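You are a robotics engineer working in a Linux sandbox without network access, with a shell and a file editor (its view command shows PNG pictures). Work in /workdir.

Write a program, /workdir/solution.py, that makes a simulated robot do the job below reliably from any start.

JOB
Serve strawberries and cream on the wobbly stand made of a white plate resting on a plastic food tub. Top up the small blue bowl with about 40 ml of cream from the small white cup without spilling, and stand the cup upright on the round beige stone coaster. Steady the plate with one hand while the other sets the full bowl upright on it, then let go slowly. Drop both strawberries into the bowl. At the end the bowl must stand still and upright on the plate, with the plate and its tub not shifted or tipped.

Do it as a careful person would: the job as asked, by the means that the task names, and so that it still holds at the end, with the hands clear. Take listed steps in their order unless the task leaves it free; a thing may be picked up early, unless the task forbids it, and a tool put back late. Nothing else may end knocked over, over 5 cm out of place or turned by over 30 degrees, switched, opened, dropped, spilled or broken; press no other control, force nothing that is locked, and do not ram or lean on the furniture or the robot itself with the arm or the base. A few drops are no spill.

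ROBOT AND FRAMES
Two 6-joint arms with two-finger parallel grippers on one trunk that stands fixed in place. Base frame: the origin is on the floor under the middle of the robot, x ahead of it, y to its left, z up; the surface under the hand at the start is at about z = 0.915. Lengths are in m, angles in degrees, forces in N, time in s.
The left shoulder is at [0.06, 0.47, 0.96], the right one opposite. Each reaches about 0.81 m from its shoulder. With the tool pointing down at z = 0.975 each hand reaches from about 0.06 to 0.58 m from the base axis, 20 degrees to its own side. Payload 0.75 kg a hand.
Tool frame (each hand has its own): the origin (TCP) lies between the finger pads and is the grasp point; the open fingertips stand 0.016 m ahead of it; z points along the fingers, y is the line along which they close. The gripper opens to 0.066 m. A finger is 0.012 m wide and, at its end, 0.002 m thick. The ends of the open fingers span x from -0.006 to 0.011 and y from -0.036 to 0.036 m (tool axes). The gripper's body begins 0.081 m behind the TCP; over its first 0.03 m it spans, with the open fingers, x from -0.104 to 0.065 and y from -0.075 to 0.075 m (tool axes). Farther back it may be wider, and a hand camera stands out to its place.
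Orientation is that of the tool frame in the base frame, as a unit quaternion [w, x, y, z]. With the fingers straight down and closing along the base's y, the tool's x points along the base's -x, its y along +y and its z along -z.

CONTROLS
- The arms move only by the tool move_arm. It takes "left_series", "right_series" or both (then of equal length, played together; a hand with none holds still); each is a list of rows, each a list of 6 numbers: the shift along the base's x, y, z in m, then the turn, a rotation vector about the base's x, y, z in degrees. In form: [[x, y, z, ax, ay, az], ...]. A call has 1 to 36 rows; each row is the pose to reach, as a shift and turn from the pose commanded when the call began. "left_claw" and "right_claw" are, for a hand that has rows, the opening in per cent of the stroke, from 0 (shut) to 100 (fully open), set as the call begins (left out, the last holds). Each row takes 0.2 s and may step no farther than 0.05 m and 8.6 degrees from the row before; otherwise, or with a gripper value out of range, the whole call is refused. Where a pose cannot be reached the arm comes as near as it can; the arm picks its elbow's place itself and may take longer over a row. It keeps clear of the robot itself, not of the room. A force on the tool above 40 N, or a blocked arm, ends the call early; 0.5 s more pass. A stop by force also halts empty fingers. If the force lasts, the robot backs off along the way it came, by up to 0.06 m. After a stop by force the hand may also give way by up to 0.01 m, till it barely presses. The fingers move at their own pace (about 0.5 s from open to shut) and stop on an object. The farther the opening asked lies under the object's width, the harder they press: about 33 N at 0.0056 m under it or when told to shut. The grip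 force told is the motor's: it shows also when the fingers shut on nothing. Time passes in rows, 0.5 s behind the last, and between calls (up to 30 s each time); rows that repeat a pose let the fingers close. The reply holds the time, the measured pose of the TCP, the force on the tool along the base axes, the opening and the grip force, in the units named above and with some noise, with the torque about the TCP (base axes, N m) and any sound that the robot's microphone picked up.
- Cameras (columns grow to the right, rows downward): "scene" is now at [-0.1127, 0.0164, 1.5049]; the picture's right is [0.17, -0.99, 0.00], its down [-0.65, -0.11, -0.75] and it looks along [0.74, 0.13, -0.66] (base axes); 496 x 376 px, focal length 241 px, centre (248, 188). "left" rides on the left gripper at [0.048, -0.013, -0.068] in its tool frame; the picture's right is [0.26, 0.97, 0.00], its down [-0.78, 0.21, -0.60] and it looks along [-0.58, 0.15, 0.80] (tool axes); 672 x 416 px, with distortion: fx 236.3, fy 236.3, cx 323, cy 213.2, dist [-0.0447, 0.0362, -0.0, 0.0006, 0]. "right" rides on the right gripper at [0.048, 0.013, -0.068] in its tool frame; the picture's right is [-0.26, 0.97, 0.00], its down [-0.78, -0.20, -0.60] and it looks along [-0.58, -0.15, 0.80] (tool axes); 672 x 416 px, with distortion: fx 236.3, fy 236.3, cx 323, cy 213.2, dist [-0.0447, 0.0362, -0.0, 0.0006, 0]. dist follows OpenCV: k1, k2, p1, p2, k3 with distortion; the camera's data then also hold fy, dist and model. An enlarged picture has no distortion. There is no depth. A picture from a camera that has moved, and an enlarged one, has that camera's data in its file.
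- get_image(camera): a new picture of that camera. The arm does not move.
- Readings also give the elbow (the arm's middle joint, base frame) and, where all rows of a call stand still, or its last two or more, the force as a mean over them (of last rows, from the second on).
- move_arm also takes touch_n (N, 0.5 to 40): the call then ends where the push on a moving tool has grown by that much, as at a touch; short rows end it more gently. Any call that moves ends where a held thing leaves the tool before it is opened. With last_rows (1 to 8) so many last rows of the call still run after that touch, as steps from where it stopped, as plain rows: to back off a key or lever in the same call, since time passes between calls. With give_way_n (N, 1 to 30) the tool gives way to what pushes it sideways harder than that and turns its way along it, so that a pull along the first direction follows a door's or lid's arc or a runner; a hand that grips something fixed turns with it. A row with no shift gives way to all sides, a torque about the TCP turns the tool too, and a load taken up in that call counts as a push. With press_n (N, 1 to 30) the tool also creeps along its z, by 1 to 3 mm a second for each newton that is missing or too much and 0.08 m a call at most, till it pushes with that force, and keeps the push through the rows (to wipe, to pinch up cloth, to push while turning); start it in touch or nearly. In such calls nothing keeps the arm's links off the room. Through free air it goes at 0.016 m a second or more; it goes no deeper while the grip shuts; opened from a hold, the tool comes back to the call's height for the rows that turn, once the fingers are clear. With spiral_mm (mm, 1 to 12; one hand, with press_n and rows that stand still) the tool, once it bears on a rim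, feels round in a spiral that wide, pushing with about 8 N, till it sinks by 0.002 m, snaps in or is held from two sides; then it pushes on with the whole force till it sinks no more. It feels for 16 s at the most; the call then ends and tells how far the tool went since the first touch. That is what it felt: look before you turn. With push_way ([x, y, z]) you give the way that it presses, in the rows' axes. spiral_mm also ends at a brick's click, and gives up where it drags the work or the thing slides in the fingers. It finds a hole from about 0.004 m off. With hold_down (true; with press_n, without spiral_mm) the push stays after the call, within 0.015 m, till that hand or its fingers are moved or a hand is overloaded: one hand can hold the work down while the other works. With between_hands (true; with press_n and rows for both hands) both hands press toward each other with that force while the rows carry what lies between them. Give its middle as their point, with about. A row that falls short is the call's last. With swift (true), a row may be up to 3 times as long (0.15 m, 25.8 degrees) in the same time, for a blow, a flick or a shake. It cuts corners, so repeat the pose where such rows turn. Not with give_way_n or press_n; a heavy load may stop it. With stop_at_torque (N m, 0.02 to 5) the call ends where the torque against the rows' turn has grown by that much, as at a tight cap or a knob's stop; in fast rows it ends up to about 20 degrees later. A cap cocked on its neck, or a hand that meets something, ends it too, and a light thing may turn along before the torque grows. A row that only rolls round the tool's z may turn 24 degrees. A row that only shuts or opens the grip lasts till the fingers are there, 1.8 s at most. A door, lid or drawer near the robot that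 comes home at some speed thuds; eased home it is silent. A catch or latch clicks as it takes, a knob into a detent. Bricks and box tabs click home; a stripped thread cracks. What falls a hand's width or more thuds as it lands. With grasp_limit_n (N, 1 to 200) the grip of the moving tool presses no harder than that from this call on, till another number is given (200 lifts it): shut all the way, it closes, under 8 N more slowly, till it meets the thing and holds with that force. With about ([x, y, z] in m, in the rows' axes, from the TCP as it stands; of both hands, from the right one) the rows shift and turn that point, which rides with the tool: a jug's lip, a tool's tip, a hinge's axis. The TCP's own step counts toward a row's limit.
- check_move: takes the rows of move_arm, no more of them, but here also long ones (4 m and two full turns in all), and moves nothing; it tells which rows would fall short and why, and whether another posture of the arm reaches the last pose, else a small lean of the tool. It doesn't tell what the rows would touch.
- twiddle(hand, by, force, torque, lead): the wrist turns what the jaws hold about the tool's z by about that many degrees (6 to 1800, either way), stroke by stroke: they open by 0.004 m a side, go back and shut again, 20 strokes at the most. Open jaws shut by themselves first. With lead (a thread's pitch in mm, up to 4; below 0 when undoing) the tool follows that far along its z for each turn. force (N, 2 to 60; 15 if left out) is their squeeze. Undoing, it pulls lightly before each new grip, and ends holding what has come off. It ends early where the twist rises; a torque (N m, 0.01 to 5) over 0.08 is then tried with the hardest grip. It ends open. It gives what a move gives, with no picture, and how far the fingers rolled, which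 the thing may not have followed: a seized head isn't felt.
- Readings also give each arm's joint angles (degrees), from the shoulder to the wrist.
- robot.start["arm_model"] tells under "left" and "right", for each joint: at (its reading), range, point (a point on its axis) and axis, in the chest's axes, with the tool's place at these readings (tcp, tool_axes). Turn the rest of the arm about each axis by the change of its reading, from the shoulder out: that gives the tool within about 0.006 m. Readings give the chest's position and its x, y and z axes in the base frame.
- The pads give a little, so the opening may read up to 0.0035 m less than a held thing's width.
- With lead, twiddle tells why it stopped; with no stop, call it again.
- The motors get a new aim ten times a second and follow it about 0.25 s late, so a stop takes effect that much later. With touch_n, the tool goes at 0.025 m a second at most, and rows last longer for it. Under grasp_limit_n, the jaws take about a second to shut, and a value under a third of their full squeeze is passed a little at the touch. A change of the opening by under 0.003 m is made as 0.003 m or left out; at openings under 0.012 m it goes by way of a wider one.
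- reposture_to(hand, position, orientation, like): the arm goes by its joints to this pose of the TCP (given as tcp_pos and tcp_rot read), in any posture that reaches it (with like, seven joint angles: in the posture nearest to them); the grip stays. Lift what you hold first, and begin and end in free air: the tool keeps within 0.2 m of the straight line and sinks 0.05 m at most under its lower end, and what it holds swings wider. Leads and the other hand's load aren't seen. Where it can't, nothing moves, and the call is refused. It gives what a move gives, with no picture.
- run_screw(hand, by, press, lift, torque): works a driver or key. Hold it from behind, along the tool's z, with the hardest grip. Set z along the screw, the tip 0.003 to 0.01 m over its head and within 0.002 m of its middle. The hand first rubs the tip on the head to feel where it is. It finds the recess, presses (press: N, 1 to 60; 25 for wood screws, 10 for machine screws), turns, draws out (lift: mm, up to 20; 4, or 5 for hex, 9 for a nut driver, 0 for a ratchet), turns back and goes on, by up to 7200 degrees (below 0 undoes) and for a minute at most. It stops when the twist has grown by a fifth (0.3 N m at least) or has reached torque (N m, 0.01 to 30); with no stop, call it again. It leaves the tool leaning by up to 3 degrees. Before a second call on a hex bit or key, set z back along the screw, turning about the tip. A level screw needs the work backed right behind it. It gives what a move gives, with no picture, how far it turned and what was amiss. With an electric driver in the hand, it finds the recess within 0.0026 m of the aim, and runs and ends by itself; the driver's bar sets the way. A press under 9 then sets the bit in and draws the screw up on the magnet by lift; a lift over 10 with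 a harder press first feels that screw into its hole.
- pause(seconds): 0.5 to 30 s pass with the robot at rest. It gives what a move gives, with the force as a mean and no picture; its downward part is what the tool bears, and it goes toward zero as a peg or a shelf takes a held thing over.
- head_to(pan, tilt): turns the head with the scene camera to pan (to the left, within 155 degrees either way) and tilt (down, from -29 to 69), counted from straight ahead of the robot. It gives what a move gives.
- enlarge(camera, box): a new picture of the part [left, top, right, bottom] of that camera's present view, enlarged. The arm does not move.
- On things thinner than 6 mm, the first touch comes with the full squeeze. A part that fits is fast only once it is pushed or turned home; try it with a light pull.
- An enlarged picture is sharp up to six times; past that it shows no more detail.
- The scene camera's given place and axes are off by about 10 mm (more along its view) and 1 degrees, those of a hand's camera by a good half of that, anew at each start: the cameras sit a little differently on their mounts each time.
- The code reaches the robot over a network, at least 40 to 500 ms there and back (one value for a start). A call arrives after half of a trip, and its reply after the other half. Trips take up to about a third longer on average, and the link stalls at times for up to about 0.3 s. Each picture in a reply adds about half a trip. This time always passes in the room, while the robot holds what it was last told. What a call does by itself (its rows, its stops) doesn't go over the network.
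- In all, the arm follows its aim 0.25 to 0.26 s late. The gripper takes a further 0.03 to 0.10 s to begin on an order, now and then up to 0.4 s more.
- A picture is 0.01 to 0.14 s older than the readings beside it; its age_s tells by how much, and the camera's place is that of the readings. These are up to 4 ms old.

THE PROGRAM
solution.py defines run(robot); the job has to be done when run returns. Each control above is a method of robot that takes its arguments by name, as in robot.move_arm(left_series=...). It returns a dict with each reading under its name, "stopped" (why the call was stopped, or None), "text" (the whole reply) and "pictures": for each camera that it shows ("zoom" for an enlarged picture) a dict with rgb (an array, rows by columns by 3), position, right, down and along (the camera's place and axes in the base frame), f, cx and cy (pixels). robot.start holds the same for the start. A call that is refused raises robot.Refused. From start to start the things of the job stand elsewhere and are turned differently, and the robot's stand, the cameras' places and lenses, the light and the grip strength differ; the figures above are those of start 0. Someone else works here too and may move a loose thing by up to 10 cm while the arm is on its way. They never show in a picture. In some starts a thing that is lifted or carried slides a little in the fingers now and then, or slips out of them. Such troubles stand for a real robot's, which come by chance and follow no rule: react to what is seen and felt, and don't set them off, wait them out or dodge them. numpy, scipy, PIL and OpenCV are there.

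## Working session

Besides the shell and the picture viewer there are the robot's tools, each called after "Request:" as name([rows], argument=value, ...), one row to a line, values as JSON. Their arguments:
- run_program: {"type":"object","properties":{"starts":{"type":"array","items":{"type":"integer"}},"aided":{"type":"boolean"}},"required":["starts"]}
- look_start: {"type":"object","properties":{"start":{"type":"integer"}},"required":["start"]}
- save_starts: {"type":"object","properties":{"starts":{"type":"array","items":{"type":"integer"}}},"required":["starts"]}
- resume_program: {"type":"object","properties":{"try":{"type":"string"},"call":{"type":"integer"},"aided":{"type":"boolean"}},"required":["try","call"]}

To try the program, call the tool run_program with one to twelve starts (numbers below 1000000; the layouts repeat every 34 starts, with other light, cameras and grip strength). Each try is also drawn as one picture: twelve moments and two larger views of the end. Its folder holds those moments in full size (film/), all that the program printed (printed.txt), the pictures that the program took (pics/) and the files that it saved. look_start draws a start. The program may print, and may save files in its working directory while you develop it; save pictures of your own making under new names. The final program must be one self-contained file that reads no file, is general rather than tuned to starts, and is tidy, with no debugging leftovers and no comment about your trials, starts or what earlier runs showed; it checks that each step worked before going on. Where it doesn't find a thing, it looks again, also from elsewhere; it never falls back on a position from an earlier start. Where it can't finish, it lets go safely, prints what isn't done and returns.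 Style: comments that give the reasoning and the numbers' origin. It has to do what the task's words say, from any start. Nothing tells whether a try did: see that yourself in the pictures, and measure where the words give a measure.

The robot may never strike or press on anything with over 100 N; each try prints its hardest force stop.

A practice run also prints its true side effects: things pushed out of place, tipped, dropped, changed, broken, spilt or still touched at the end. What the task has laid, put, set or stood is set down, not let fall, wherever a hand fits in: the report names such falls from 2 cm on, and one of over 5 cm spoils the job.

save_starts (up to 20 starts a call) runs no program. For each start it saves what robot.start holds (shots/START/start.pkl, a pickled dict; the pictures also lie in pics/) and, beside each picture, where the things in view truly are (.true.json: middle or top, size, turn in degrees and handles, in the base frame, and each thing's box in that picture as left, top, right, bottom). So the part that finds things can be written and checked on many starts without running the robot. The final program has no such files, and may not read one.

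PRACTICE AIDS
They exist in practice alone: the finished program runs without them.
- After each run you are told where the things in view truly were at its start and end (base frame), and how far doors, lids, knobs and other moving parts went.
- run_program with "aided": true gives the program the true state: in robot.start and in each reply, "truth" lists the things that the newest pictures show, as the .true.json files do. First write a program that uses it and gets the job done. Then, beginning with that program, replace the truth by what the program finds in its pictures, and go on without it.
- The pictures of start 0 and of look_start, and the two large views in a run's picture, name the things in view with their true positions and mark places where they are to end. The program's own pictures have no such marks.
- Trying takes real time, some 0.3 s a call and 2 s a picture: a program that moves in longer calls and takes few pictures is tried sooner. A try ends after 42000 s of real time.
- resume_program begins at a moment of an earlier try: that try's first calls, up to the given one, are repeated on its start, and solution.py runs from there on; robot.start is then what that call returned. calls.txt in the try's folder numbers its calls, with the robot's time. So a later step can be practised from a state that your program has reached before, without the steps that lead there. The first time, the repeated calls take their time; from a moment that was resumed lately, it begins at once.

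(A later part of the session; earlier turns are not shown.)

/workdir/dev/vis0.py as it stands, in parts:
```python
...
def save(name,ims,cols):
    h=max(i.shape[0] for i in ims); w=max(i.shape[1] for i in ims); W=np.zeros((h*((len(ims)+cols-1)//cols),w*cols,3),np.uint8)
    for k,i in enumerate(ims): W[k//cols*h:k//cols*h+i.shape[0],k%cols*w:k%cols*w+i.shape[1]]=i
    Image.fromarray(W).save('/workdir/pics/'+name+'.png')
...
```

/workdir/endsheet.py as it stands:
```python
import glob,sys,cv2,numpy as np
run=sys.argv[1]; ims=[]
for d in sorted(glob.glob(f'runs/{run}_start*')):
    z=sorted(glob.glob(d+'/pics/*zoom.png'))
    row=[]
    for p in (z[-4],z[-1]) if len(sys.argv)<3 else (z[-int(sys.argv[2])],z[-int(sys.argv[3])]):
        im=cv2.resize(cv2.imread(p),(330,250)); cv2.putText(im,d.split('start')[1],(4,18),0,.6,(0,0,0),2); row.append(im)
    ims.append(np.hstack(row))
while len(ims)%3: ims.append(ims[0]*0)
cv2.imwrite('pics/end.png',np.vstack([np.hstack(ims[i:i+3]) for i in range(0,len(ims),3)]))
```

```bash
cd /workdir && md5sum solution.py
python3 endsheet.py 034 3 1; for s in 210 211; do echo == $s; awk '{printf "%s:%s:%s  ", $1,$2,$4} END{print ""}' runs/034_start$s/calls.txt | cut -c1-4200; done
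```

```text
22a0425875d887b06681515addadec8a  solution.py
== 210
1:1.0:reposture_to  2:3.2:move_arm  3:5.7:move_arm  4:6.8:reposture_to  5:9.5:move_arm  6:12.3:move_arm  7:13.8:head_to  8:14.2:get_image  9:14.8:enlarge  10:15.4:enlarge  11:16.1:enlarge  12:16.8:enlarge  13:17.5:enlarge  14:18.2:enlarge  15:19.2:enlarge  16:19.9:enlarge  17:21.1:enlarge  18:21.8:enlarge  19:22.8:enlarge  20:23.4:enlarge  21:24.4:enlarge  22:25.1:enlarge  23:25.7:enlarge  24:26.4:enlarge  25:26.9:enlarge  26:32.4:move_arm  27:37.8:move_arm  28:38.1:enlarge  29:38.8:enlarge  30:39.4:enlarge  31:40.0:enlarge  32:44.8:move_arm  33:51.4:move_arm  34:51.7:enlarge  35:52.4:enlarge  36:53.0:enlarge  37:53.7:enlarge  38:56.6:move_arm  39:57.0:enlarge  40:59.6:move_arm  41:60.0:enlarge  42:63.4:move_arm  43:65.9:move_arm  44:66.9:move_arm  45:69.8:move_arm  46:70.2:enlarge  47:78.7:move_arm  48:86.2:move_arm  49:86.5:enlarge  50:87.2:enlarge  51:87.8:enlarge  52:88.5:enlarge  53:90.9:move_arm  54:95.0:move_arm  55:95.3:enlarge  56:96.0:enlarge  57:104.2:move_arm  58:104.5:enlarge  59:108.8:move_arm  60:110.9:move_arm  61:115.5:move_arm  62:116.0:enlarge  63:121.7:move_arm  64:126.6:move_arm  65:126.9:enlarge  66:127.6:enlarge  67:128.2:enlarge  68:131.0:move_arm  69:132.5:move_arm  70:132.8:enlarge  71:133.4:enlarge  72:135.6:move_arm  73:137.5:move_arm  74:139.2:move_arm  75:140.6:move_arm  76:142.3:move_arm  77:144.2:move_arm  78:145.9:move_arm  79:147.5:move_arm  80:147.9:enlarge  81:153.2:move_arm  82:156.1:move_arm  83:163.1:move_arm  84:163.4:enlarge  85:164.1:enlarge  86:164.7:enlarge  87:166.4:move_arm  88:171.6:move_arm  89:176.3:move_arm  90:176.7:enlarge  91:177.3:enlarge  92:178.0:enlarge  93:178.6:enlarge  94:180.5:move_arm  95:188.1:move_arm  96:188.4:enlarge  97:189.0:enlarge  98:189.6:enlarge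  99:195.0:move_arm  100:196.5:move_arm  101:196.9:enlarge  102:199.7:move_arm  103:201.2:move_arm  104:201.5:enlarge  105:203.7:move_arm  106:204.1:enlarge  107:205.9:move_arm  108:208.2:move_arm  109:208.5:enlarge  110:209.9:enlarge  111:214.1:move_arm  112:215.1:move_arm  113:216.8:move_arm  114:221.6:move_arm  115:221.9:enlarge  116:222.6:enlarge  117:223.2:enlarge  118:226.0:move_arm  119:226.3:enlarge  120:228.9:move_arm  121:229.3:enlarge  122:231.6:move_arm  123:233.1:move_arm  124:235.2:move_arm  125:236.2:move_arm  126:238.5:move_arm  127:238.9:enlarge  128:240.6:move_arm  129:245.2:move_arm  130:245.6:enlarge  131:254.0:move_arm  132:254.4:enlarge  133:255.0:enlarge  134:255.6:enlarge  135:258.3:move_arm  136:258.7:enlarge  137:259.3:enlarge  138:262.2:move_arm  139:263.8:move_arm  140:265.5:move_arm  141:267.4:move_arm  142:269.1:move_arm  143:271.2:move_arm  144:273.2:move_arm  145:277.3:move_arm  146:280.0:move_arm  147:285.9:move_arm  148:287.6:move_arm  149:289.2:move_arm  150:291.1:move_arm  151:297.3:move_arm  152:300.7:move_arm  153:301.1:enlarge  154:303.2:move_arm  155:310.7:move_arm  156:311.0:enlarge  157:311.6:enlarge  158:312.2:enlarge  159:315.5:move_arm  160:315.9:enlarge  161:317.7:move_arm  162:318.0:enlarge  163:321.2:move_arm  164:324.5:move_arm  165:325.6:move_arm  166:329.9:move_arm  167:336.8:move_arm  168:338.9:move_arm  169:340.4:move_arm  170:342.3:move_arm  171:344.1:move_arm  172:345.8:move_arm  173:347.4:move_arm  174:349.1:move_arm  175:350.8:move_arm  176:354.8:move_arm  177:357.5:move_arm  178:365.6:move_arm  179:365.9:enlarge  180:367.7:move_arm  181:373.0:move_arm  182:377.9:move_arm  183:378.2:enlarge  184:378.8:enlarge  185:379.4:enlarge  186:382.7:move_arm  187:383.1:enlarge  188:384.9:move_arm  189:385.2:enlarge  190:388.4:move_arm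  191:389.9:move_arm  192:391.4:move_arm  193:392.8:move_arm  194:396.1:move_arm  195:397.2:move_arm  196:401.2:move_arm  197:408.5:move_arm  198:409.6:reposture_to  199:410.7:move_arm  200:417.3:move_arm  201:417.7:enlarge  202:418.3:enlarge  203:418.9:enlarge  204:419.6:enlarge  205:420.3:enlarge  206:421.0:enlarge  207:421.8:enlarge  208:423.7:head_to  209:424.1:get_image  210:424.6:enlarge  211:425.3:enlarge  212:425.9:enlarge  213:426.7:enlarge  214:427.5:enlarge  215:429.6:head_to  216:430.0:get_image  217:430.6:enlarge  218:431.2:enlarge  219:431.9:enlarge  220:432.6:enlarge  221:433.4:enlarge  222:435.4:head_to  223:435.7:get_im
== 211
1:0.8:reposture_to  2:2.8:move_arm  3:5.0:move_arm  4:5.8:reposture_to  5:8.2:move_arm  6:10.4:move_arm  7:11.6:head_to  8:11.7:get_image  9:11.9:enlarge  10:12.2:enlarge  11:12.6:enlarge  12:12.9:enlarge  13:13.3:enlarge  14:13.6:enlarge  15:14.2:enlarge  16:14.5:enlarge  17:15.3:enlarge  18:15.6:enlarge  19:16.3:enlarge  20:16.6:enlarge  21:17.2:enlarge  22:17.4:enlarge  23:17.7:enlarge  24:18.0:enlarge  25:18.2:enlarge  26:22.9:move_arm  27:28.6:move_arm  28:28.7:enlarge  29:29.1:enlarge  30:29.3:enlarge  31:33.8:move_arm  32:40.3:move_arm  33:40.4:enlarge  34:40.6:enlarge  35:40.9:enlarge  36:43.4:move_arm  37:43.5:enlarge  38:45.6:move_arm  39:46.8:move_arm  40:46.9:enlarge  41:50.0:move_arm  42:51.2:move_arm  43:53.4:move_arm  44:54.2:move_arm  45:56.8:move_arm  46:56.9:enlarge  47:61.1:move_arm  48:61.9:reposture_to  49:62.7:move_arm  50:67.6:move_arm  51:72.0:move_arm  52:72.1:enlarge  53:72.3:enlarge  54:72.5:enlarge  55:72.7:enlarge  56:73.4:enlarge  57:73.7:enlarge  58:73.9:enlarge  59:81.3:move_arm  60:86.2:move_arm  61:90.6:move_arm  62:90.7:enlarge  63:90.9:enlarge  64:91.1:enlarge  65:93.6:move_arm  66:93.7:enlarge  67:96.0:move_arm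  68:96.3:enlarge  69:99.4:move_arm  70:100.6:move_arm  71:102.8:move_arm  72:103.6:move_arm  73:106.2:move_arm  74:106.3:enlarge  75:113.4:move_arm  76:119.4:move_arm  77:119.6:enlarge  78:119.8:enlarge  79:120.0:enlarge  80:122.2:move_arm  81:126.0:move_arm  82:126.1:enlarge  83:126.6:enlarge  84:128.0:move_arm  85:135.6:move_arm  86:135.7:enlarge  87:139.6:move_arm  88:141.4:move_arm  89:145.7:move_arm  90:145.8:enlarge  91:151.3:move_arm  92:151.4:enlarge  93:151.6:enlarge  94:151.8:enlarge  95:154.1:move_arm  96:158.2:move_arm  97:162.4:move_arm  98:162.5:enlarge  99:162.8:enlarge  100:170.7:move_arm  101:170.8:enlarge  102:175.2:move_arm  103:179.4:move_arm  104:181.2:move_arm  105:186.4:move_arm  106:186.5:enlarge  107:192.3:move_arm  108:197.5:move_arm  109:197.6:enlarge  110:197.8:enlarge  111:201.9:enlarge  112:204.6:move_arm  113:205.8:move_arm  114:205.9:enlarge  115:206.1:enlarge  116:207.9:move_arm  117:209.1:move_arm  118:210.3:move_arm  119:211.7:move_arm  120:213.2:move_arm  121:214.6:move_arm  122:216.0:move_arm  123:217.7:move_arm  124:219.2:move_arm  125:221.4:move_arm  126:222.8:move_arm  127:222.9:enlarge  128:227.9:move_arm  129:230.3:move_arm  130:235.2:move_arm  131:239.6:move_arm  132:239.7:enlarge  133:239.9:enlarge  134:240.1:enlarge  135:241.5:move_arm  136:248.9:move_arm  137:249.0:enlarge  138:249.3:enlarge  139:249.5:enlarge  140:251.0:move_arm  141:257.7:move_arm  142:257.8:enlarge  143:258.0:enlarge  144:258.2:enlarge  145:261.2:move_arm  146:261.3:enlarge  147:263.7:move_arm  148:264.9:move_arm  149:265.0:enlarge  150:266.8:move_arm  151:266.9:enlarge  152:268.3:move_arm  153:270.3:move_arm  154:270.4:enlarge  155:272.6:move_arm  156:272.8:enlarge  157:274.3:move_arm  158:275.7:move_arm  159:276.9:move_arm  160:278.1:move_arm  161:281.1:move_arm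  162:281.8:move_arm  163:283.2:move_arm  164:288.4:move_arm  165:288.6:enlarge  166:288.9:enlarge  167:291.4:move_arm  168:291.5:enlarge  169:293.6:move_arm  170:293.7:enlarge  171:295.9:move_arm  172:297.1:move_arm  173:298.3:move_arm  174:299.5:move_arm  175:301.3:move_arm  176:302.1:move_arm  177:304.1:move_arm  178:304.2:enlarge  179:305.7:move_arm  180:310.1:move_arm  181:310.2:enlarge  182:318.2:move_arm  183:318.3:enlarge  184:318.5:enlarge  185:321.2:enlarge  186:323.5:move_arm  187:324.8:move_arm  188:324.8:enlarge  189:325.1:enlarge  190:326.9:move_arm  191:328.3:move_arm  192:329.5:move_arm  193:330.9:move_arm  194:332.5:move_arm  195:334.4:move_arm  196:336.2:move_arm  197:338.0:move_arm  198:341.8:move_arm  199:344.2:move_arm  200:351.4:move_arm  201:352.8:move_arm  202:354.2:move_arm  203:355.6:move_arm  204:361.2:move_arm  205:364.4:move_arm  206:364.5:enlarge  207:366.1:move_arm  208:372.9:move_arm  209:372.9:enlarge  210:373.1:enlarge  211:373.4:enlarge  212:376.3:move_arm  213:376.4:enlarge  214:377.7:move_arm  215:378.9:move_arm  216:379.0:enlarge  217:381.8:move_arm  218:383.0:move_arm  219:386.5:move_arm  220:387.3:move_arm  221:391.3:move_arm  222:399.0:move_arm  223:399.1:enlarge  2
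```

View /workdir/pics/end.png

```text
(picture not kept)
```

```bash
cd /workdir && sed -n 745,1106p solution.py
```

```text
MOST_ROWS = 36
# Top speeds of the TCP in m/s; turns count by the way that they move the wrist.
FREE, CARRY, CLOSE, CREEP = 0.16, 0.07, 0.05, 0.015
PAD = np.array([0.0035, 0, 0.008])  # middle of the fingers' last 16 mm, in the tool frame
# The hand is some millimetres and 2 to 6 degrees from where it is read, mostly
# through the wrist; the map is off by as much as the head camera is.
FIRST_DOUBT = spread(0.015, 0.015, 0.006, *rad([1, 1, 1, 3, 3, 3]))
DRIFT = spread(0.002, 0.002, 0.002, *rad([0.4, 0.4, 0.4, 1.5, 1.5, 1.5]))  # with each long move
# The fingers are told to shut, so without their load they close to less than this.
LEAST_OPENING = {"cup": 0.045, "bowl": 0.0007, "strawberry": 0.018}


def play(q):
    """How far its command must lead each joint before it moves down, or up, its range.

    Measured in free air; the shoulder's depends on how far it holds the hand out.
    """
    reach = apart(forward(np.zeros(3), q)[1], 0)
    return rad([[-0.13, -0.05 - 4.4 * reach, -0.85, -0.25, -0.4, -0.15],
                [0.13, 0.65 - 1.7 * reach, 0.1, 0.2, 0.2, 0.15]])


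def close_up(robot, camera, whole, model, leeway):
    """An enlarged picture that holds the model's outline with leeway around it."""
    low, high = np.zeros(2), whole.size.astype(float)
    if model:
        _, points, pixels, _ = trace(whole, model)
        if len(points):
            border = leeway * whole.focal / np.median(whole.depth(points))
            low, high = np.clip([pixels.min(0) - border, pixels.max(0) + border], 0, whole.size)
    half = whole.size * np.clip(np.max((high - low) / whole.size), 1 / 6, 1) / 2  # sharp up to six times
    middle = np.clip((low + high) / 2, half, whole.size - half)
    box = np.clip([middle - half, middle + half], 0, whole.size)
    return View(robot.enlarge(camera=camera, box=box.ravel().tolist())["pictures"]["zoom"])


class Load:
    """A thing in the fingers, with its foot and axes in the tool frame."""

    def __init__(self, item, foot, rot):
        self.item, self.foot, self.rot = item, foot, rot
        self.origin = item.foot  # where it can be put back
        self.first_depth, self.first_axis = self.depth, rot[:, Z]
        self.doubt = 0.0  # how far it may have slid down unseen

    @property
    def depth(self):
        """How far under its rim the fingers' middle reaches, and so how far it can slide."""
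        return self.item.shape.height - (PAD - self.foot) @ self.rot[:, Z]

    @property
    def slid(self):
        return max(self.first_depth - self.depth, 0) + self.doubt

    @property
    def firm(self):
        """Whether it sits as it was taken, within twice what a grasp errs by."""
        return self.slid < 0.007 and self.first_axis @ self.rot[:, Z] > np.cos(rad(10))

    def displaced(self, change):
        """Its foot and axes, if the camera must be moved by this change about the pads to see it as before."""
        back = spin(-change[3:])
        return PAD + back @ (self.foot - PAD - change[:3]), back @ self.rot

    def tool_pose(self, foot, axes):
        """The pose of the tool that gives the thing this foot and these axes."""
        rot = axes @ flip(self.rot)
        return foot - apply(rot, self.foot), rot

    def ball(self):
        shape = self.item.shape
        return np.append(self.foot + self.rot[:, Z] * shape.height / 2, shape.size)


class Arm:
    """Moves an arm smoothly and tracks where its hand is on the map.

    `error` is the shift of the shoulder on the map, then the offsets of the six
    joints from their readings. `doubt` is its covariance: moves widen it, and
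    looks at a mapped thing narrow it.
    """

    def __init__(self, robot, side):
        self.robot, self.side, self.base = robot, side, SHOULDER[side]
        self.error, self.doubt = np.zeros(9), FIRST_DOUBT
        self.learnt = np.zeros((2, 6))  # what this arm's play differs by
        self.load = None
        self.landmark, self.looked_at = None, self.base  # the thing that was last looked for, and where
        self.missed = None  # the thing that the camera last failed to show
        self.way_out = None  # where the hand came from, while it is close to things
        self.approach_opening = STROKE  # how wide its fingers were then
        self.note(robot.start)
        self.sent = self.read
        # The camera in the tool frame: as stated, and as found by calibrate().
        view = View(robot.start["pictures"][side])
        self.stated = view.placed((view.eye - self.tcp) @ self.rot, view.axes @ self.rot)
        self.camera = None

    def note(self, reply):
        w, x, y, z = reply[f"{self.side}_tcp_rot"]
        self.read = inverse(self.base, np.array(reply[f"{self.side}_tcp_pos"]),
                            Rotation.from_quat([x, y, z, w]).as_matrix())
        self.posture = reply[f"{self.side}_joint angles"]
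        self.opening = reply[f"{self.side}_gripper_width"]

    def pose(self, error):
        return forward(self.base + error[..., :3], self.read + error[..., 3:])[1:]

    @property
    def shoulder(self):
        return self.base + self.error[:3]

    @property
    def joints(self):
        return self.read + self.error[3:]

    @property
    def tcp(self):
        return self.pose(self.error)[0]

    @property
    def rot(self):
        return self.pose(self.error)[1]

    def uncertainty(self, point):
        """How far off its place a mapped point may seem to lie, as seen from the hand."""
        tcp, rot = self.pose(self.error + np.linalg.cholesky(self.doubt).T)
        return np.linalg.norm(apply(flip(rot), point - tcp) - (point - self.tcp) @ self.rot)

    def hand(self, opening=None):
        """The hand's balls: as it is now, or empty with the given opening."""
        if opening is not None:
            return hand_balls(self.side, opening)
        return np.vstack([self.hand(self.opening), self.load.ball()]) if self.load else self.hand(self.opening)

    def balls(self):
        return arm_balls(self.shoulder, self.joints, self.hand())

    def hold(self, item, azimuth):
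        """Take over a mapped thing as the load; its x axis is to point to the azimuth."""
        self.load = Load(item, (item.foot - self.tcp) @ self.rot, self.rot.T @ turn(Z, azimuth))
        self.doubt = self.doubt + DRIFT / 2
        item.foot, item.sure = None, False

    def holds(self, item):
        return bool(self.load) and self.load.item is item

    def load_pose(self):
        return self.tcp + self.rot @ self.load.foot, self.rot @ self.load.rot

    # Moving

    def at_ease(self):
        """The command in the middle of the joints' play, where they neither push nor sag."""
        return self.read + (play(self.read) + self.learnt).mean(0)

    def sync(self):
        """Command the present pose anew, since rows count from a command that no reply tells."""
        self.sent = self.at_ease()
        _, tcp, rot = forward(self.base, self.sent)
        x, y, z, w = Rotation.from_matrix(rot).as_quat()
        try:
            self.note(self.robot.reposture_to(hand=self.side, position=tcp.tolist(), orientation=[w, x, y, z],
                                              like=self.posture))
        except self.robot.Refused:
            self.sent = self.read

    def command(self, commands, **options):
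        """Send joint commands as rows, with more rows between poses that are too far apart."""
        _, tcp, rot = forward(self.base, [self.sent, *commands])
        shifts, angles = gaps(tcp, rot)
        knots, steps = np.arange(len(tcp)), np.maximum(shifts / 0.045, angles / rad(8))
        at = np.concatenate([np.linspace(k, k + 1, int(step) + 2)[1:] for k, step in enumerate(steps)])
        commands = inverse(self.base, interp1d(knots, tcp, axis=0)(at),
                           Slerp(knots, Rotation.from_matrix(rot))(at).as_matrix())
        for first in range(0, len(commands), MOST_ROWS):
            part = commands[first:first + MOST_ROWS]
            _, tcp, rot = forward(self.base, [self.sent, *part])
            rows = np.hstack([tcp[1:] - tcp[0], np.degrees(spin_between(rot[0], rot[1:]))])
            reply = self.robot.move_arm(**{f"{self.side}_series": rows.tolist()}, **options)
            self.sent = part[-1]
            self.note(reply)
            turned_off = gaps(*forward(self.base, [self.sent, self.read])[1:])[1]
            # Sag and play leave the hand only a few degrees off its command.
            if reply["stopped"] or "out of reach" in reply["text"] or turned_off > rad(12):
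                self.sync()
                raise Trouble(f"the {self.side} arm stopped: {reply['stopped'] or 'it fell short of its aim'}")

    def send(self, joints, learn=True):
        """Pass through these joint angles, one a row, each command leading by the joint's play."""
        before, lead, commands = self.read, self.sent - self.read, []
        for target in joints - self.error[3:]:
            limits = play(target) + self.learnt
            # The lead changes sides within the first 0.15 degrees of a reversal.
            lead = np.clip(lead + (target - before) * (limits[1] - limits[0]) / rad(0.15), *limits)
            commands.append(target + lead)
            before = target
        tcp, rot = self.tcp, self.rot
        self.command(commands + commands[-1:])
        way = np.linalg.norm(self.tcp - tcp) / 0.3 + np.linalg.norm(spin_between(rot, self.rot)) / 2
        self.doubt = self.doubt + DRIFT * way
        if learn:
            at_limit = np.isclose(limits, lead)
            surprise = np.clip(self.sent - self.read - lead, -rad(0.8), rad(0.8)) * at_limit.any(0)
            self.learnt = np.clip(self.learnt + surprise * np.where(at_limit, 0.7, 0.3), -rad(1.2), rad(1.2))
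            self.learnt[1] = np.maximum(self.learnt[1], self.learnt[0] - 0.6 * np.ptp(play(self.read), axis=0))

    def follow(self, path, speed, learn=True):
        """Go along a path of joint angles, in calls that each start and end gently."""
        fractions = np.linspace(0, 1, 41)
        shifts, angles = gaps(*forward(self.shoulder, path(fractions))[1:])
        way = np.concatenate([[0], np.cumsum(np.maximum(shifts, 1.5 * HAND * angles) + 1e-9)])
        rows = np.pi / 2 * way[-1] / speed / ROW
        calls = int(rows / (MOST_ROWS - 5)) + 1
        for k in range(calls):
            done = (k + eased(int(rows / calls) + 2)) / calls
            self.send(path(np.interp(done * way[-1], way, fractions)), learn)

    def line(self, tcp, rot, speed, learn=True):
        start_tcp, start_rot = self.tcp, self.rot
        turning = spin_between(start_rot, rot)
        self.follow(lambda t: inverse(self.shoulder, start_tcp + (tcp - start_tcp) * t[:, None],
                                      spin(turning * t[:, None]) @ start_rot), speed, learn)

    def reach(self, tcp, rot, speed, tolerance=0.002):
        """Go straight to a pose, and repeat for what friction has left undone."""
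        for _ in range(4):
            if np.linalg.norm(self.tcp - tcp) < tolerance and np.linalg.norm(spin_between(self.rot, rot)) < rad(1):
                return
            self.line(tcp, rot, speed)
        if np.linalg.norm(self.tcp - tcp) > tolerance + 0.006:
            raise Trouble(f"the {self.side} hand does not get to its place")

    def travel(self, tcp, rot, obstacles):
        """Go round the obstacles to a pose; a vessel in the hand turns only about the vertical."""
        self.way_out = None
        if not (self.load and self.load.item.shape in (CUP, BOWL)):
            path = plan(self.shoulder, self.joints, inverse(self.shoulder, tcp, rot), rad([20, 20, 20, 15, 20, 10]),
                        lambda q: q, self.hand(), obstacles)
            return self.follow(path, 1.5 * CARRY if self.load else FREE)

        def joints_of(state):
            return inverse(self.shoulder, state[..., :3], turn(Z, state[..., 3]) @ rot)

        def swung_by(angle):
            return plan(self.shoulder, np.append(self.tcp, -angle), np.append(tcp, 0), [0.05, 0.05, 0.04, 0.4],
                        joints_of, self.hand(), obstacles)

        swing = spin_between(self.rot, rot)[Z]
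        try:
            path = swung_by(swing)
        except Trouble:
            path = swung_by(swing - np.copysign(2 * np.pi, swing))
        self.reach(*forward(self.shoulder, path(np.zeros(1))[0])[1:], CLOSE, 0.01)
        self.follow(path, CARRY)

    def grip(self, width, limit=200, seconds=0.6):
        self.command([self.at_ease()] * round(seconds / ROW), grasp_limit_n=limit,
                     **{f"{self.side}_claw": float(np.clip(100 * width / STROKE, 0, 100))})

    def await_fingers(self):
        """Stand still till the opening holds; under a low force limit the fingers only creep."""
        for _ in range(6):
            before = self.opening
            self.command([self.sent])
            if abs(self.opening - before) < 0.0005:
                return

    def clasp(self, limit, seconds):
        self.grip(0, limit, seconds)
        self.await_fingers()

    def let_go(self, width):
        """Ease the squeeze, then open in the smallest steps that the gripper makes."""
        self.load = None
        for opening in (*np.arange(self.opening + 0.004, width - 0.003, 0.004)[:2], width):
            self.grip(opening, limit=3, seconds=0.8)

    # Seeing

    def look(self, model=None, leeway=0.0, at_load=False):
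        """A picture placed on the map."""
        view = close_up(self.robot, self.side, self.mounted(self.camera, self.tcp, self.rot), model, leeway)
        # A picture tells the read pose with more digits than a reply does.
        rot = view.axes.T @ self.stated.axes
        self.read = inverse(self.base, view.eye - rot @ self.stated.eye, rot)
        return self.mounted(self.masked(view, at_load), self.tcp, self.rot)

    def masked(self, view, at_load=False):
        """The view in the tool frame, with the fingers and the load marked as hiding what is behind them."""
        view = view.placed(self.camera.eye, self.camera.axes)
        view.covered = np.zeros_like(view.covered)
        for sign in (-1, 1):
            view.cover(finger_hull(sign, self.opening), 0.001)
        if self.load and not at_load:
            view.cover(self.load.item.shape.surface(self.load.foot, self.load.rot), 0.002)
        return view

    def mounted(self, view, tcp, rot):
        """The view, with its camera put where it is if the tool has this pose."""
        return view.placed(tcp + rot @ self.camera.eye, self.camera.axes @ rot.T)

    def fit_load(self, view, slide, swivel):
        """Fit the load's outline, taking it to have slid and swivelled by about this much."""
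        load, shape = self.load, self.load.item.shape
        model = shape.at(load.foot, load.rot, held=True)
        # Between the flat pads it slides and swivels far more easily than it moves across them.
        return Fit(lambda x: view.moved(x, PAD), model, np.append(slide * load.rot[:, Z] * [1, 0, 1], [0, swivel, 0]),
                   spread(0.004, 0.0015, 0.004, *rad([2, 6, 2])), 0.01 * view.focal / view.depth(load.ball()[:3]),
                   shape.rough, tries=3)

    def track_load(self):
        """See how a vessel sits in the fingers; where it does not show as before, try all ways to slide."""
        load = self.load
        view = self.look(load.item.shape.at(*self.load_pose()), 0.03, at_load=True)
        view = view.placed(self.camera.eye, self.camera.axes)
        fit = self.fit_load(view, 0, 0)

        def far(fit):
            """From 0, for a fit that leaves the load where it was, to 1."""
            return np.interp(np.linalg.norm(fit.mean * np.repeat([1, load.item.shape.size], 3)), [0.003, 0.01], [0, 1])

        def worth(fit):
            if Load(load.item, *load.displaced(fit.mean)).depth < -TIP / 2:
                return 0  # there it would be out of the fingers
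            # Reflections in the glaze can score a sixth above the true outline, so a far one must do better.
            return fit.score / (1 + 0.2 * far(fit))

        if not fit.holds(0.88, 0.25) or fit.surprise > 5 or not worth(fit):
            fit = max([fit] + [self.fit_load(view, slide, swivel) for slide in np.arange(0, load.depth + TIP / 2, 0.01)
                               for swivel in rad([-30, -15, 0, 15, 30])], key=worth)
        if not fit.holds(0.65 + 0.1 * far(fit), 0.25) or not worth(fit):
            load.doubt = max(load.depth, 0) + TIP / 2
            return
        load.doubt = 0.0
        # The cup's faint outline tells its place less exactly than the grasp did, so only a plain change counts.
        if load.item.shape is BOWL or fit.prior.any() or fit.score > 1.15 * fit.score_unmoved:
            load.foot, load.rot = load.displaced(fit.mean)

    def check_load(self, firm=False):
        """Make sure that the load is still held and, if asked for, that it has not slid far."""
        item = self.load.item
        if self.opening < LEAST_OPENING[item.name]:
            self.load = None
            if item.shape is BERRY:
                item.shape = FALLEN_BERRY
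            raise Trouble(f"the {item.name} is not in the hand")
        if item.shape in (CUP, BOWL):
            self.track_load()
        if firm and not self.load.firm:
            raise Trouble(f"the {item.name} has slid in the fingers")

    def calibrate(self):
        """Find the camera's true place on the hand from the open fingertips."""
        model = finger_edges(self.opening)
        view = close_up(self.robot, self.side, self.stated, model, 0.02).placed(self.stated.eye, self.stated.axes)
        fit = Fit(lambda x: view.moved(x, view.eye), model, np.zeros(6), spread(*[0.006] * 3, *[rad(0.6)] * 3),
                  0.018 * view.focal / view.depth(np.zeros(3)), tries=8)
        if not fit.holds(0.75, 0.9):
            raise Trouble(f"the {self.side} camera does not show the fingertips clearly")
        self.camera = self.stated.moved(fit.mean, self.stated.eye)
```

```bash
cd /workdir && sed -n 1378,1416p solution.py; sed -n 1526,1815p solution.py
```

```text
def tilt_that_keeps(amount, depth_at_lip):
    """The cup's tilt at which this much cream stands in it, that deep over its lip."""
    tilts = np.linspace(STEEPEST, rad(1), 84)[:, None]
    heights = np.linspace(*CUP_INSIDE[[0, -1], 1], 48)
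    radii = inner_radius(CUP_INSIDE, heights)
    # Of each slice of the cup, the cream fills the part beyond a chord.
    chords = np.clip((CUP.rim - ((CUP.height - heights) * np.cos(tilts) + depth_at_lip) / np.sin(tilts)) / radii, -1, 1)
    areas = radii ** 2 * (np.arccos(chords) - chords * np.sqrt(1 - chords ** 2))
    return np.interp(amount, areas.mean(1) * np.ptp(heights), tilts[:, 0])


# The ways to pour: toward an azimuth, with the fingers pointing by a twist beside
# that, and with the lip aside of the bowl's middle, where its mouth is hardly shorter.
POURS = np.stack(np.meshgrid(AZIMUTHS, rad(10) * np.arange(-3, 4), 0.008 * np.arange(-2, 3)), -1).reshape(-1, 3)


def cup_grip(cup, pitch):
    return Load(cup, -UP * CUP_GRIP @ aim(0, pitch), aim(0, pitch).T)


def pouring_pose(load, bowl_foot, pour, tilt):
    """The cup's lip just past the bowl's middle, its lowest point 7 mm over the rim."""
    azimuth, twist, aside = np.moveaxis(pour, -1, 0)
    axes = turn(Z, azimuth) @ turn(Y, tilt)
    hanging = np.max([(CUP.height - z) * np.cos(tilt) + (r - CUP.top_radius) * np.sin(tilt) for r, z in CUP.profile], 0)
    lip = (bowl_foot + 0.003 * heading(azimuth) + axes[..., Y] * aside[..., None]
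           + UP * (BOWL.height + 0.007 + hanging)[..., None])
    return load.tool_pose(lip - apply(axes, [CUP.top_radius, 0, CUP.height]), axes @ turn(Z, twist))


def rim_pinch(bowl, pitch, side, depth):
    """The bowl pinched by its left (side 1) or right wall, the fingertips this deep under the rim."""
    rot = turn(X, -side * BOWL_FLARE) @ aim(0, pitch)
    height = BOWL.height - depth + 0.010  # the tips end 10 mm under the pads' middle
    tcp = np.array([0, side * (inner_radius(BOWL_INSIDE, height) + BOWL_WALL / 2), height]) - rot @ PAD
    return Load(bowl, -tcp @ rot, rot.T)


class Job:
    def take_stock(self):
        """After a trouble: back out the way the hands came, clear the head's view and look anew."""
        for arm in self.arms:
            if arm.load:
                arm.await_fingers()
                with contextlib.suppress(Trouble):
                    arm.check_load()
            if self.is_free(arm) and arm.way_out:
                arm.grip(arm.approach_opening)
            if arm.load or self.is_free(arm):
                self.withdraw(arm)
            if arm.load and not arm.load.firm:
                self.put_aside(arm)
            # The more often a step has failed, the less the hand's place on the map is trusted.
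            arm.doubt = arm.doubt + DRIFT + (self.troubles - 1) * FIRST_DOUBT / 8
        for arm in self.arms:
            if self.is_free(arm):
                self.tuck(arm)
            elif arm.load:
                self.stand_aside(arm, arm.landmark if arm.landmark in self.scene.standing() else self.scene.plate, 0.06)
        for item in self.scene.items():
            self.scene.locate(item)

    def attempt(self, step):
        for self.troubles in range(ATTEMPTS):
            try:
                if self.troubles:
                    self.take_stock()
                step()
                return True
            except (Trouble, self.robot.Refused) as trouble:
                print(f"Trouble: {trouble}.")
            except (ArithmeticError, LookupError, TypeError, ValueError, AttributeError, cv2.error) as error:
                # An odd picture or reading must not end the job with a full vessel in the hand.
                print(f"Trouble: {error!r}.")
        return False

    # Taking and setting down

    def approach(self, arm, item, tcp, rot, opening, distances):
        """Come in along the fingers, with a look at the item from each distance."""
        stops = way_in(tcp, rot, distances)[0]
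        arm.grip(opening)
        self.travel(arm, stops[0], rot)
        self.scene.review(item.foot)
        self.scene.sight(arm, item)
        arm.way_out, arm.approach_opening = (stops[0], rot), opening
        for stop in stops[1:]:
            arm.reach(stop, rot, CLOSE, 0.003)
            self.scene.sight(arm, item)
        if np.linalg.norm(arm.tcp - stops[-1]) > 0.002:
            arm.reach(stops[-1], rot, CLOSE, 0.0015)
            self.scene.sight(arm, item)
        arm.reach(tcp, rot, CLOSE, 0.0015)

    def vantage(self, arm, item, tcp, rot):
        """A place near a pose from which the hand's camera sees much of an item past the load."""
        spots = tcp + lattice(0.04, [0, 0.04, 0.08])
        shares = np.array([self.scene.prospect(arm, item, spot, rot) for spot in spots])
        merits = rate(arm, way_in(spots, rot, [0]), arm.hand(), self.scene.obstacles(arm, leeway=0.008))
        return spots[self.pick(merits - 8 * np.maximum(0.6 - shares, 0) - 5 * np.linalg.norm(spots - tcp, axis=1))]

    def carry_to(self, arm, item, tcp, rot, firm=False):
        """Bring the load to a pose over an item, and look at that; first from aside, if the load hides too much."""
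        scene, stops = self.scene, [tcp]
        # Less than 0.08 m of an outline is too easily mistaken.
        if arm.missed is item or scene.prospect(arm, item, tcp, rot) * 2 * np.pi * item.shape.radius < 0.08:
            stops.insert(0, self.vantage(arm, item, tcp, rot))
        for k, stop in enumerate(stops):
            self.travel(arm, stop, rot)
            arm.way_out = stop, rot
            scene.review(item.foot)
            arm.check_load(firm)
            scene.sight(arm, item, may_hide=k > 0)

    def rate_places(self, arm, load, spots, opening, bearer):
        """Merit of bringing the load down on each spot, turned to each azimuth, and drawing back."""
        tcps, rots = way_in(*load.tool_pose(spots[:, None], turn(Z, AZIMUTHS)), [0, 0, 0.03, 0.06])
        tcps[..., 0, Z] += HOVER
        return rate(arm, (tcps, rots), arm.hand(opening), self.scene.obstacles(arm, bearer or load.item))

    def free_spots(self, arm):
        """Places on the counter with room for the load. In line with the plate there is counter for sure."""
        spots = self.scene.plate.foot * [1, 1, 0] + [(x, y, COUNTER) for x in (-0.06, -0.02, 0.02, 0.06, 0.12)
                                                    for y in np.arange(-0.24, 0.37, 0.04)]
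        room = [obstacle(spots[:, None], arm.load.ball()[3:])[:, 0] for obstacle in self.scene.obstacles(arm)[1:]]
        return spots[np.min(room, 0) > 1.5]

    def set_down(self, arm, bearer, spots, costs):
        """Stand the load on the best of some spots, on a bearer or on the counter; let go and draw back."""
        load, opening = arm.load, arm.approach_opening
        foot, axes = arm.load_pose()
        swings = np.abs(bearing(heading(AZIMUTHS - bearing(axes[:, X]))))
        merits = self.rate_places(arm, load, spots, opening, bearer) - costs[:, None] + costs.min()
        spot, azimuth = self.pick(merits if load.firm else merits - 2 * swings)  # a loose load is swung least
        spot, axes = spots[spot], turn(Z, AZIMUTHS[azimuth])
        hover = load.tool_pose(spot + UP * HOVER, axes)
        if bearer:
            self.carry_to(arm, bearer, *hover)
        elif np.linalg.norm(foot - spot) > HOVER + 0.015 or swings[azimuth] > rad(12):
            self.travel(arm, *hover)
            arm.check_load()
        arm.way_out = hover
        arm.reach(*load.tool_pose(spot + UP * (0.022 + load.doubt), axes), CLOSE)
        arm.check_load()
        if bearer:
            self.glance(arm, bearer)
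        arm.reach(*load.tool_pose(spot + UP * (0.008 + load.doubt), axes), CLOSE)
        if load.item.shape in (CUP, BOWL):
            self.touch_down(arm, *load.tool_pose(spot, axes))
        else:
            arm.reach(*load.tool_pose(spot + UP * 0.001, axes), CREEP)  # fruit is too soft to press down
        load.item.foot = np.append(arm.load_pose()[0][:2], spot[Z])
        arm.way_out = arm.tcp - 0.07 * arm.rot[:, Z], arm.rot
        arm.let_go(opening)
        if load.item.shape is CUP:
            # The open fingers clear its belly by only 3 mm a side, so they leave it by sight.
            self.glance(arm, load.item)
        arm.line(arm.tcp - 0.025 * arm.rot[:, Z], arm.rot, CREEP, learn=False)
        self.withdraw(arm)

    def put_aside(self, arm):
        """Stand the load where it came from, or on a free spot that is nearer."""
        spots = np.vstack([arm.load.origin, self.free_spots(arm)])
        self.set_down(arm, None, spots, 15 * apart(spots, arm.load_pose()[0]))

    @staticmethod
    def touch_down(arm, tcp, rot):
        """Lower by small steps till the hand stops following: friction hides the force of a touch."""
        for height in np.arange(0.004 + arm.load.doubt, -0.016, -0.002):
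            arm.line(tcp + UP * height, rot, CREEP, learn=False)
            # Friction alone can hold the hand back by 4 mm, so a touch that comes early must be plainer.
            if arm.tcp[Z] - tcp[Z] - height > (0.0035 if height < 0.001 else 0.0065):
                return
        raise Trouble(f"the {arm.load.item.name} finds no support")

    # The cup

    def steepest(self):
        """The tilt to pour at. In the time given, the cream drains till it stands 3 mm over the lip."""
        return tilt_that_keeps(self.to_keep, 0.003)

    def rate_pours(self, load, bowl_foot, pours=POURS):
        poses = pouring_pose(load, bowl_foot, pours[:, None], np.linspace(0, self.steepest(), 5))
        merits = rate(self.right, poses, self.right.hand(2 * CUP.radius), self.scene.obstacles(self.right))
        return merits - pours ** 2 @ [0, 2, 2000]

    def rate_coaster(self, load):
        spots, costs = around(self.scene.coaster.seat, OFF_MIDDLE)
        return np.max(self.rate_places(self.right, load, spots, STROKE, self.scene.coaster) - costs[:, None])

    def cup_grasps(self):
        """The best pitch to hold the cup at, and the merit of taking it from each azimuth.

        The cup keeps its pitch in the hand, so that must suit taking, pouring and setting down;
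        where one of the last two is too tight, it costs an extra step instead.
        """
        arm, scene, options = self.right, self.scene, []
        for pitch in rad([33, 36, 39, 42, 46, 50, 55, 62]):
            load = cup_grip(scene.cup, pitch)
            takes = rate(arm, way_in(*load.tool_pose(scene.cup.foot, turn(Z, AZIMUTHS)), [0, 0.04, 0.09]),
                         arm.hand(STROKE), scene.obstacles(arm, scene.cup))
            pour = self.rate_pours(load, scene.bowl.foot).max() if self.needs_cream() else 0
            options.append((takes.max() + max(pour, TOO_TIGHT) + max(self.rate_coaster(load), TOO_TIGHT), pitch, takes))
        return max(options, key=lambda option: option[0])[1:]

    def take_cup(self):
        arm, cup = self.right, self.scene.cup
        if arm.load:
            return
        self.find(cup)
        self.introduce(arm)
        pitch, merits = self.cup_grasps()
        azimuth = AZIMUTHS[self.pick(merits)]
        self.approach(arm, cup, cup.foot + UP * CUP_GRIP, aim(azimuth, pitch), STROKE, [0.09, 0.055, 0.03])
        arm.clasp(limit=30, seconds=1.6)
        if not 0.050 < arm.opening < 0.063:
            raise Trouble("the fingers did not close on the cup")
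        arm.hold(cup, azimuth)
        arm.way_out = arm.load.tool_pose(arm.load.origin + UP * HOVER, turn(Z, azimuth))
        self.withdraw(arm)
        arm.check_load(firm=True)

    def put_cup_on_coaster(self):
        """Where the cup had to be taken at a pitch that does not suit the coaster, change the grip on the way."""
        arm, coaster = self.right, self.scene.coaster
        self.find(coaster)
        if self.rate_coaster(arm.load) < TOO_TIGHT:
            spots = self.free_spots(arm)
            self.set_down(arm, None, spots, 5 * apart(spots, arm.load_pose()[0]))
            self.tuck(arm)
            self.take_cup()
        self.set_down(arm, coaster, *around(coaster.seat, OFF_MIDDLE))

    def read_level(self, item, inside):
        level = self.look_into(item, lambda view: cream_level(view, item.foot, inside))
        if level is None:
            raise Trouble(f"the cream's level in the {item.name} does not show")
        return level

    def pour(self, amount):
        """Pour in one brisk motion: a slow trickle would run back down the cup's wall."""
        arm, scene = self.right, self.scene
        steepest = self.steepest()
        ready = max(tilt_that_keeps(self.to_keep + amount, 0) - rad(14), 0.0)
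        way = POURS[self.pick(self.rate_pours(arm.load, scene.bowl.foot))]

        def pose(tilt):
            return pouring_pose(arm.load, scene.bowl.foot + UP * arm.load.doubt, way, np.asarray(tilt))

        def tip(start, end):
            arm.follow(lambda t: inverse(arm.shoulder, *pose(start + (end - start) * t)), CARRY)

        tcp, rot = pose(0.0)
        self.carry_to(arm, scene.bowl, tcp + UP * 0.025, rot, firm=True)
        arm.reach(*pose(0.0), CLOSE, 0.003)
        tip(0.0, ready)
        arm.check_load(firm=True)
        scene.sight(arm, scene.bowl, may_hide=True)
        arm.reach(*pose(ready), CLOSE)
        fractions = np.concatenate([eased(17), np.ones(5), 1 - eased(12)])
        arm.send(inverse(arm.shoulder, *pose(ready + (steepest - ready) * fractions)))
        self.poured = True
        arm.check_load()
        arm.reach(*pose(ready), CLOSE, 0.005)
        tip(ready, 0.0)
        self.withdraw(arm)

    def missing(self):
        return PORTION - volume(BOWL_INSIDE, self.first_level, self.level)

    def needs_cream(self):
        return self.missing() > 6e-6  # within 6 ml is "about" right, and so little could not be poured cleanly

    def make_room_to_pour(self):
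        """Where the bowl stands too tight to pour into, or bars the way to the cup, move it to a freer spot."""
        arm, scene = self.right, self.scene
        if not arm.holds(scene.bowl):
            grip, barred = arm.load, False
            if not grip:
                self.find(scene.cup)
                pitch, takes = self.cup_grasps()
                grip = cup_grip(scene.cup, pitch)
                barred = takes.max() < TOO_TIGHT and apart(scene.cup.foot, scene.bowl.foot) < 0.13
            if self.rate_pours(grip, scene.bowl.foot).max() > TOO_TIGHT and not barred:
                return
            if arm.load:
                self.put_cup_on_coaster()
            self.take_bowl(COUNTER)
        spots, straight = self.free_spots(arm), POURS[np.all(POURS[:, 1:] == 0, 1)]
        merits = self.rate_pours(cup_grip(scene.cup, rad(45)), spots[:, None, None], straight).max(1)
        crowding = sum(np.maximum(0.15 - apart(spots, item.foot), 0) for item in (scene.cup, scene.coaster))
        self.set_down(arm, None, spots, 5 * apart(spots, arm.load_pose()[0]) + 50 * crowding - merits)
        self.tuck(arm)
        self.find(scene.bowl)

    def top_up_bowl(self):
        arm, scene = self.right, self.scene
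        self.find(scene.plate, scene.coaster, scene.bowl)
        if self.to_keep is None:
            self.find(scene.cup)
            self.first_level = self.level = self.read_level(scene.bowl, BOWL_INSIDE)
            self.to_keep = volume(CUP_INSIDE, CUP_INSIDE[0, 1], self.read_level(scene.cup, CUP_INSIDE)) - PORTION
        while self.needs_cream():
            if not self.poured:
                if self.to_keep < -PORTION / 2:
                    raise Trouble("the cup has run out of cream")
                self.make_room_to_pour()
                self.take_cup()
                self.pour(self.missing())
            if arm.load:
                self.stand_aside(arm, scene.bowl, 0.01)
            self.level = self.read_level(scene.bowl, BOWL_INSIDE)
            self.to_keep -= self.missing()
            self.poured = False
        print(f"Poured {(PORTION - self.missing()) * 1e6:.0f} ml of cream.")

    def stand_cup(self):
        arm, cup, coaster = self.right, self.scene.cup, self.scene.coaster
        within = COASTER.radius - CUP.profile[0, 0] - 0.005
        if not coaster.bears(cup.foot, within):
            self.take_cup()
            self.put_cup_on_coaster()
        self.tuck(arm)
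        self.find(cup)
        self.scene.review(coaster.foot)
        if not coaster.bears(cup.foot, within):
            raise Trouble("the cup does not stand on the coaster")

    # The plate and the bowl
```

```bash
cd /workdir && ls runs/034_start211/pics | grep png | head -50 | tr '\n' ' '; python3 - <<'E'
from PIL import Image, ImageDraw
import glob,os
fs=sorted(glob.glob('runs/034_start211/pics/*_zoom.png'))
fs=[f for f in fs if 40<=int(os.path.basename(f)[:3])<=100][:20]
W,H=448,300
sheet=Image.new('RGB',(W*4,H*5))
for i,f in enumerate(fs):
    im=Image.open(f).convert('RGB'); im.thumbnail((W,H))
    d=ImageDraw.Draw(im); d.rectangle((0,0,30,14),fill='black'); d.text((2,2),os.path.basename(f)[:3],fill='yellow')
    sheet.paste(im,((i%4)*W,(i//4)*H))
sheet.save('pics/slip211.png')
E
```

```text
000_left.png 000_right.png 000_scene.png 010_scene.png 011_zoom.png 012_zoom.png 013_zoom.png 014_zoom.png 015_zoom.png 016_zoom.png 017_zoom.png 018_zoom.png 019_zoom.png 020_zoom.png 021_zoom.png 022_zoom.png 023_zoom.png 025_zoom.png 026_zoom.png 027_zoom.png 028_zoom.png 033_zoom.png 034_zoom.png 035_zoom.png 040_zoom.png 041_zoom.png 042_zoom.png 044_zoom.png 048_zoom.png 056_zoom.png 064_zoom.png 065_zoom.png 066_zoom.png 067_zoom.png 069_zoom.png 070_zoom.png 071_zoom.png 077_zoom.png 078_zoom.png 079_zoom.png 081_zoom.png 084_zoom.png 091_zoom.png 096_zoom.png 097_zoom.png 098_zoom.png 102_zoom.png 103_zoom.png 107_zoom.png 112_zoom.png 
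```

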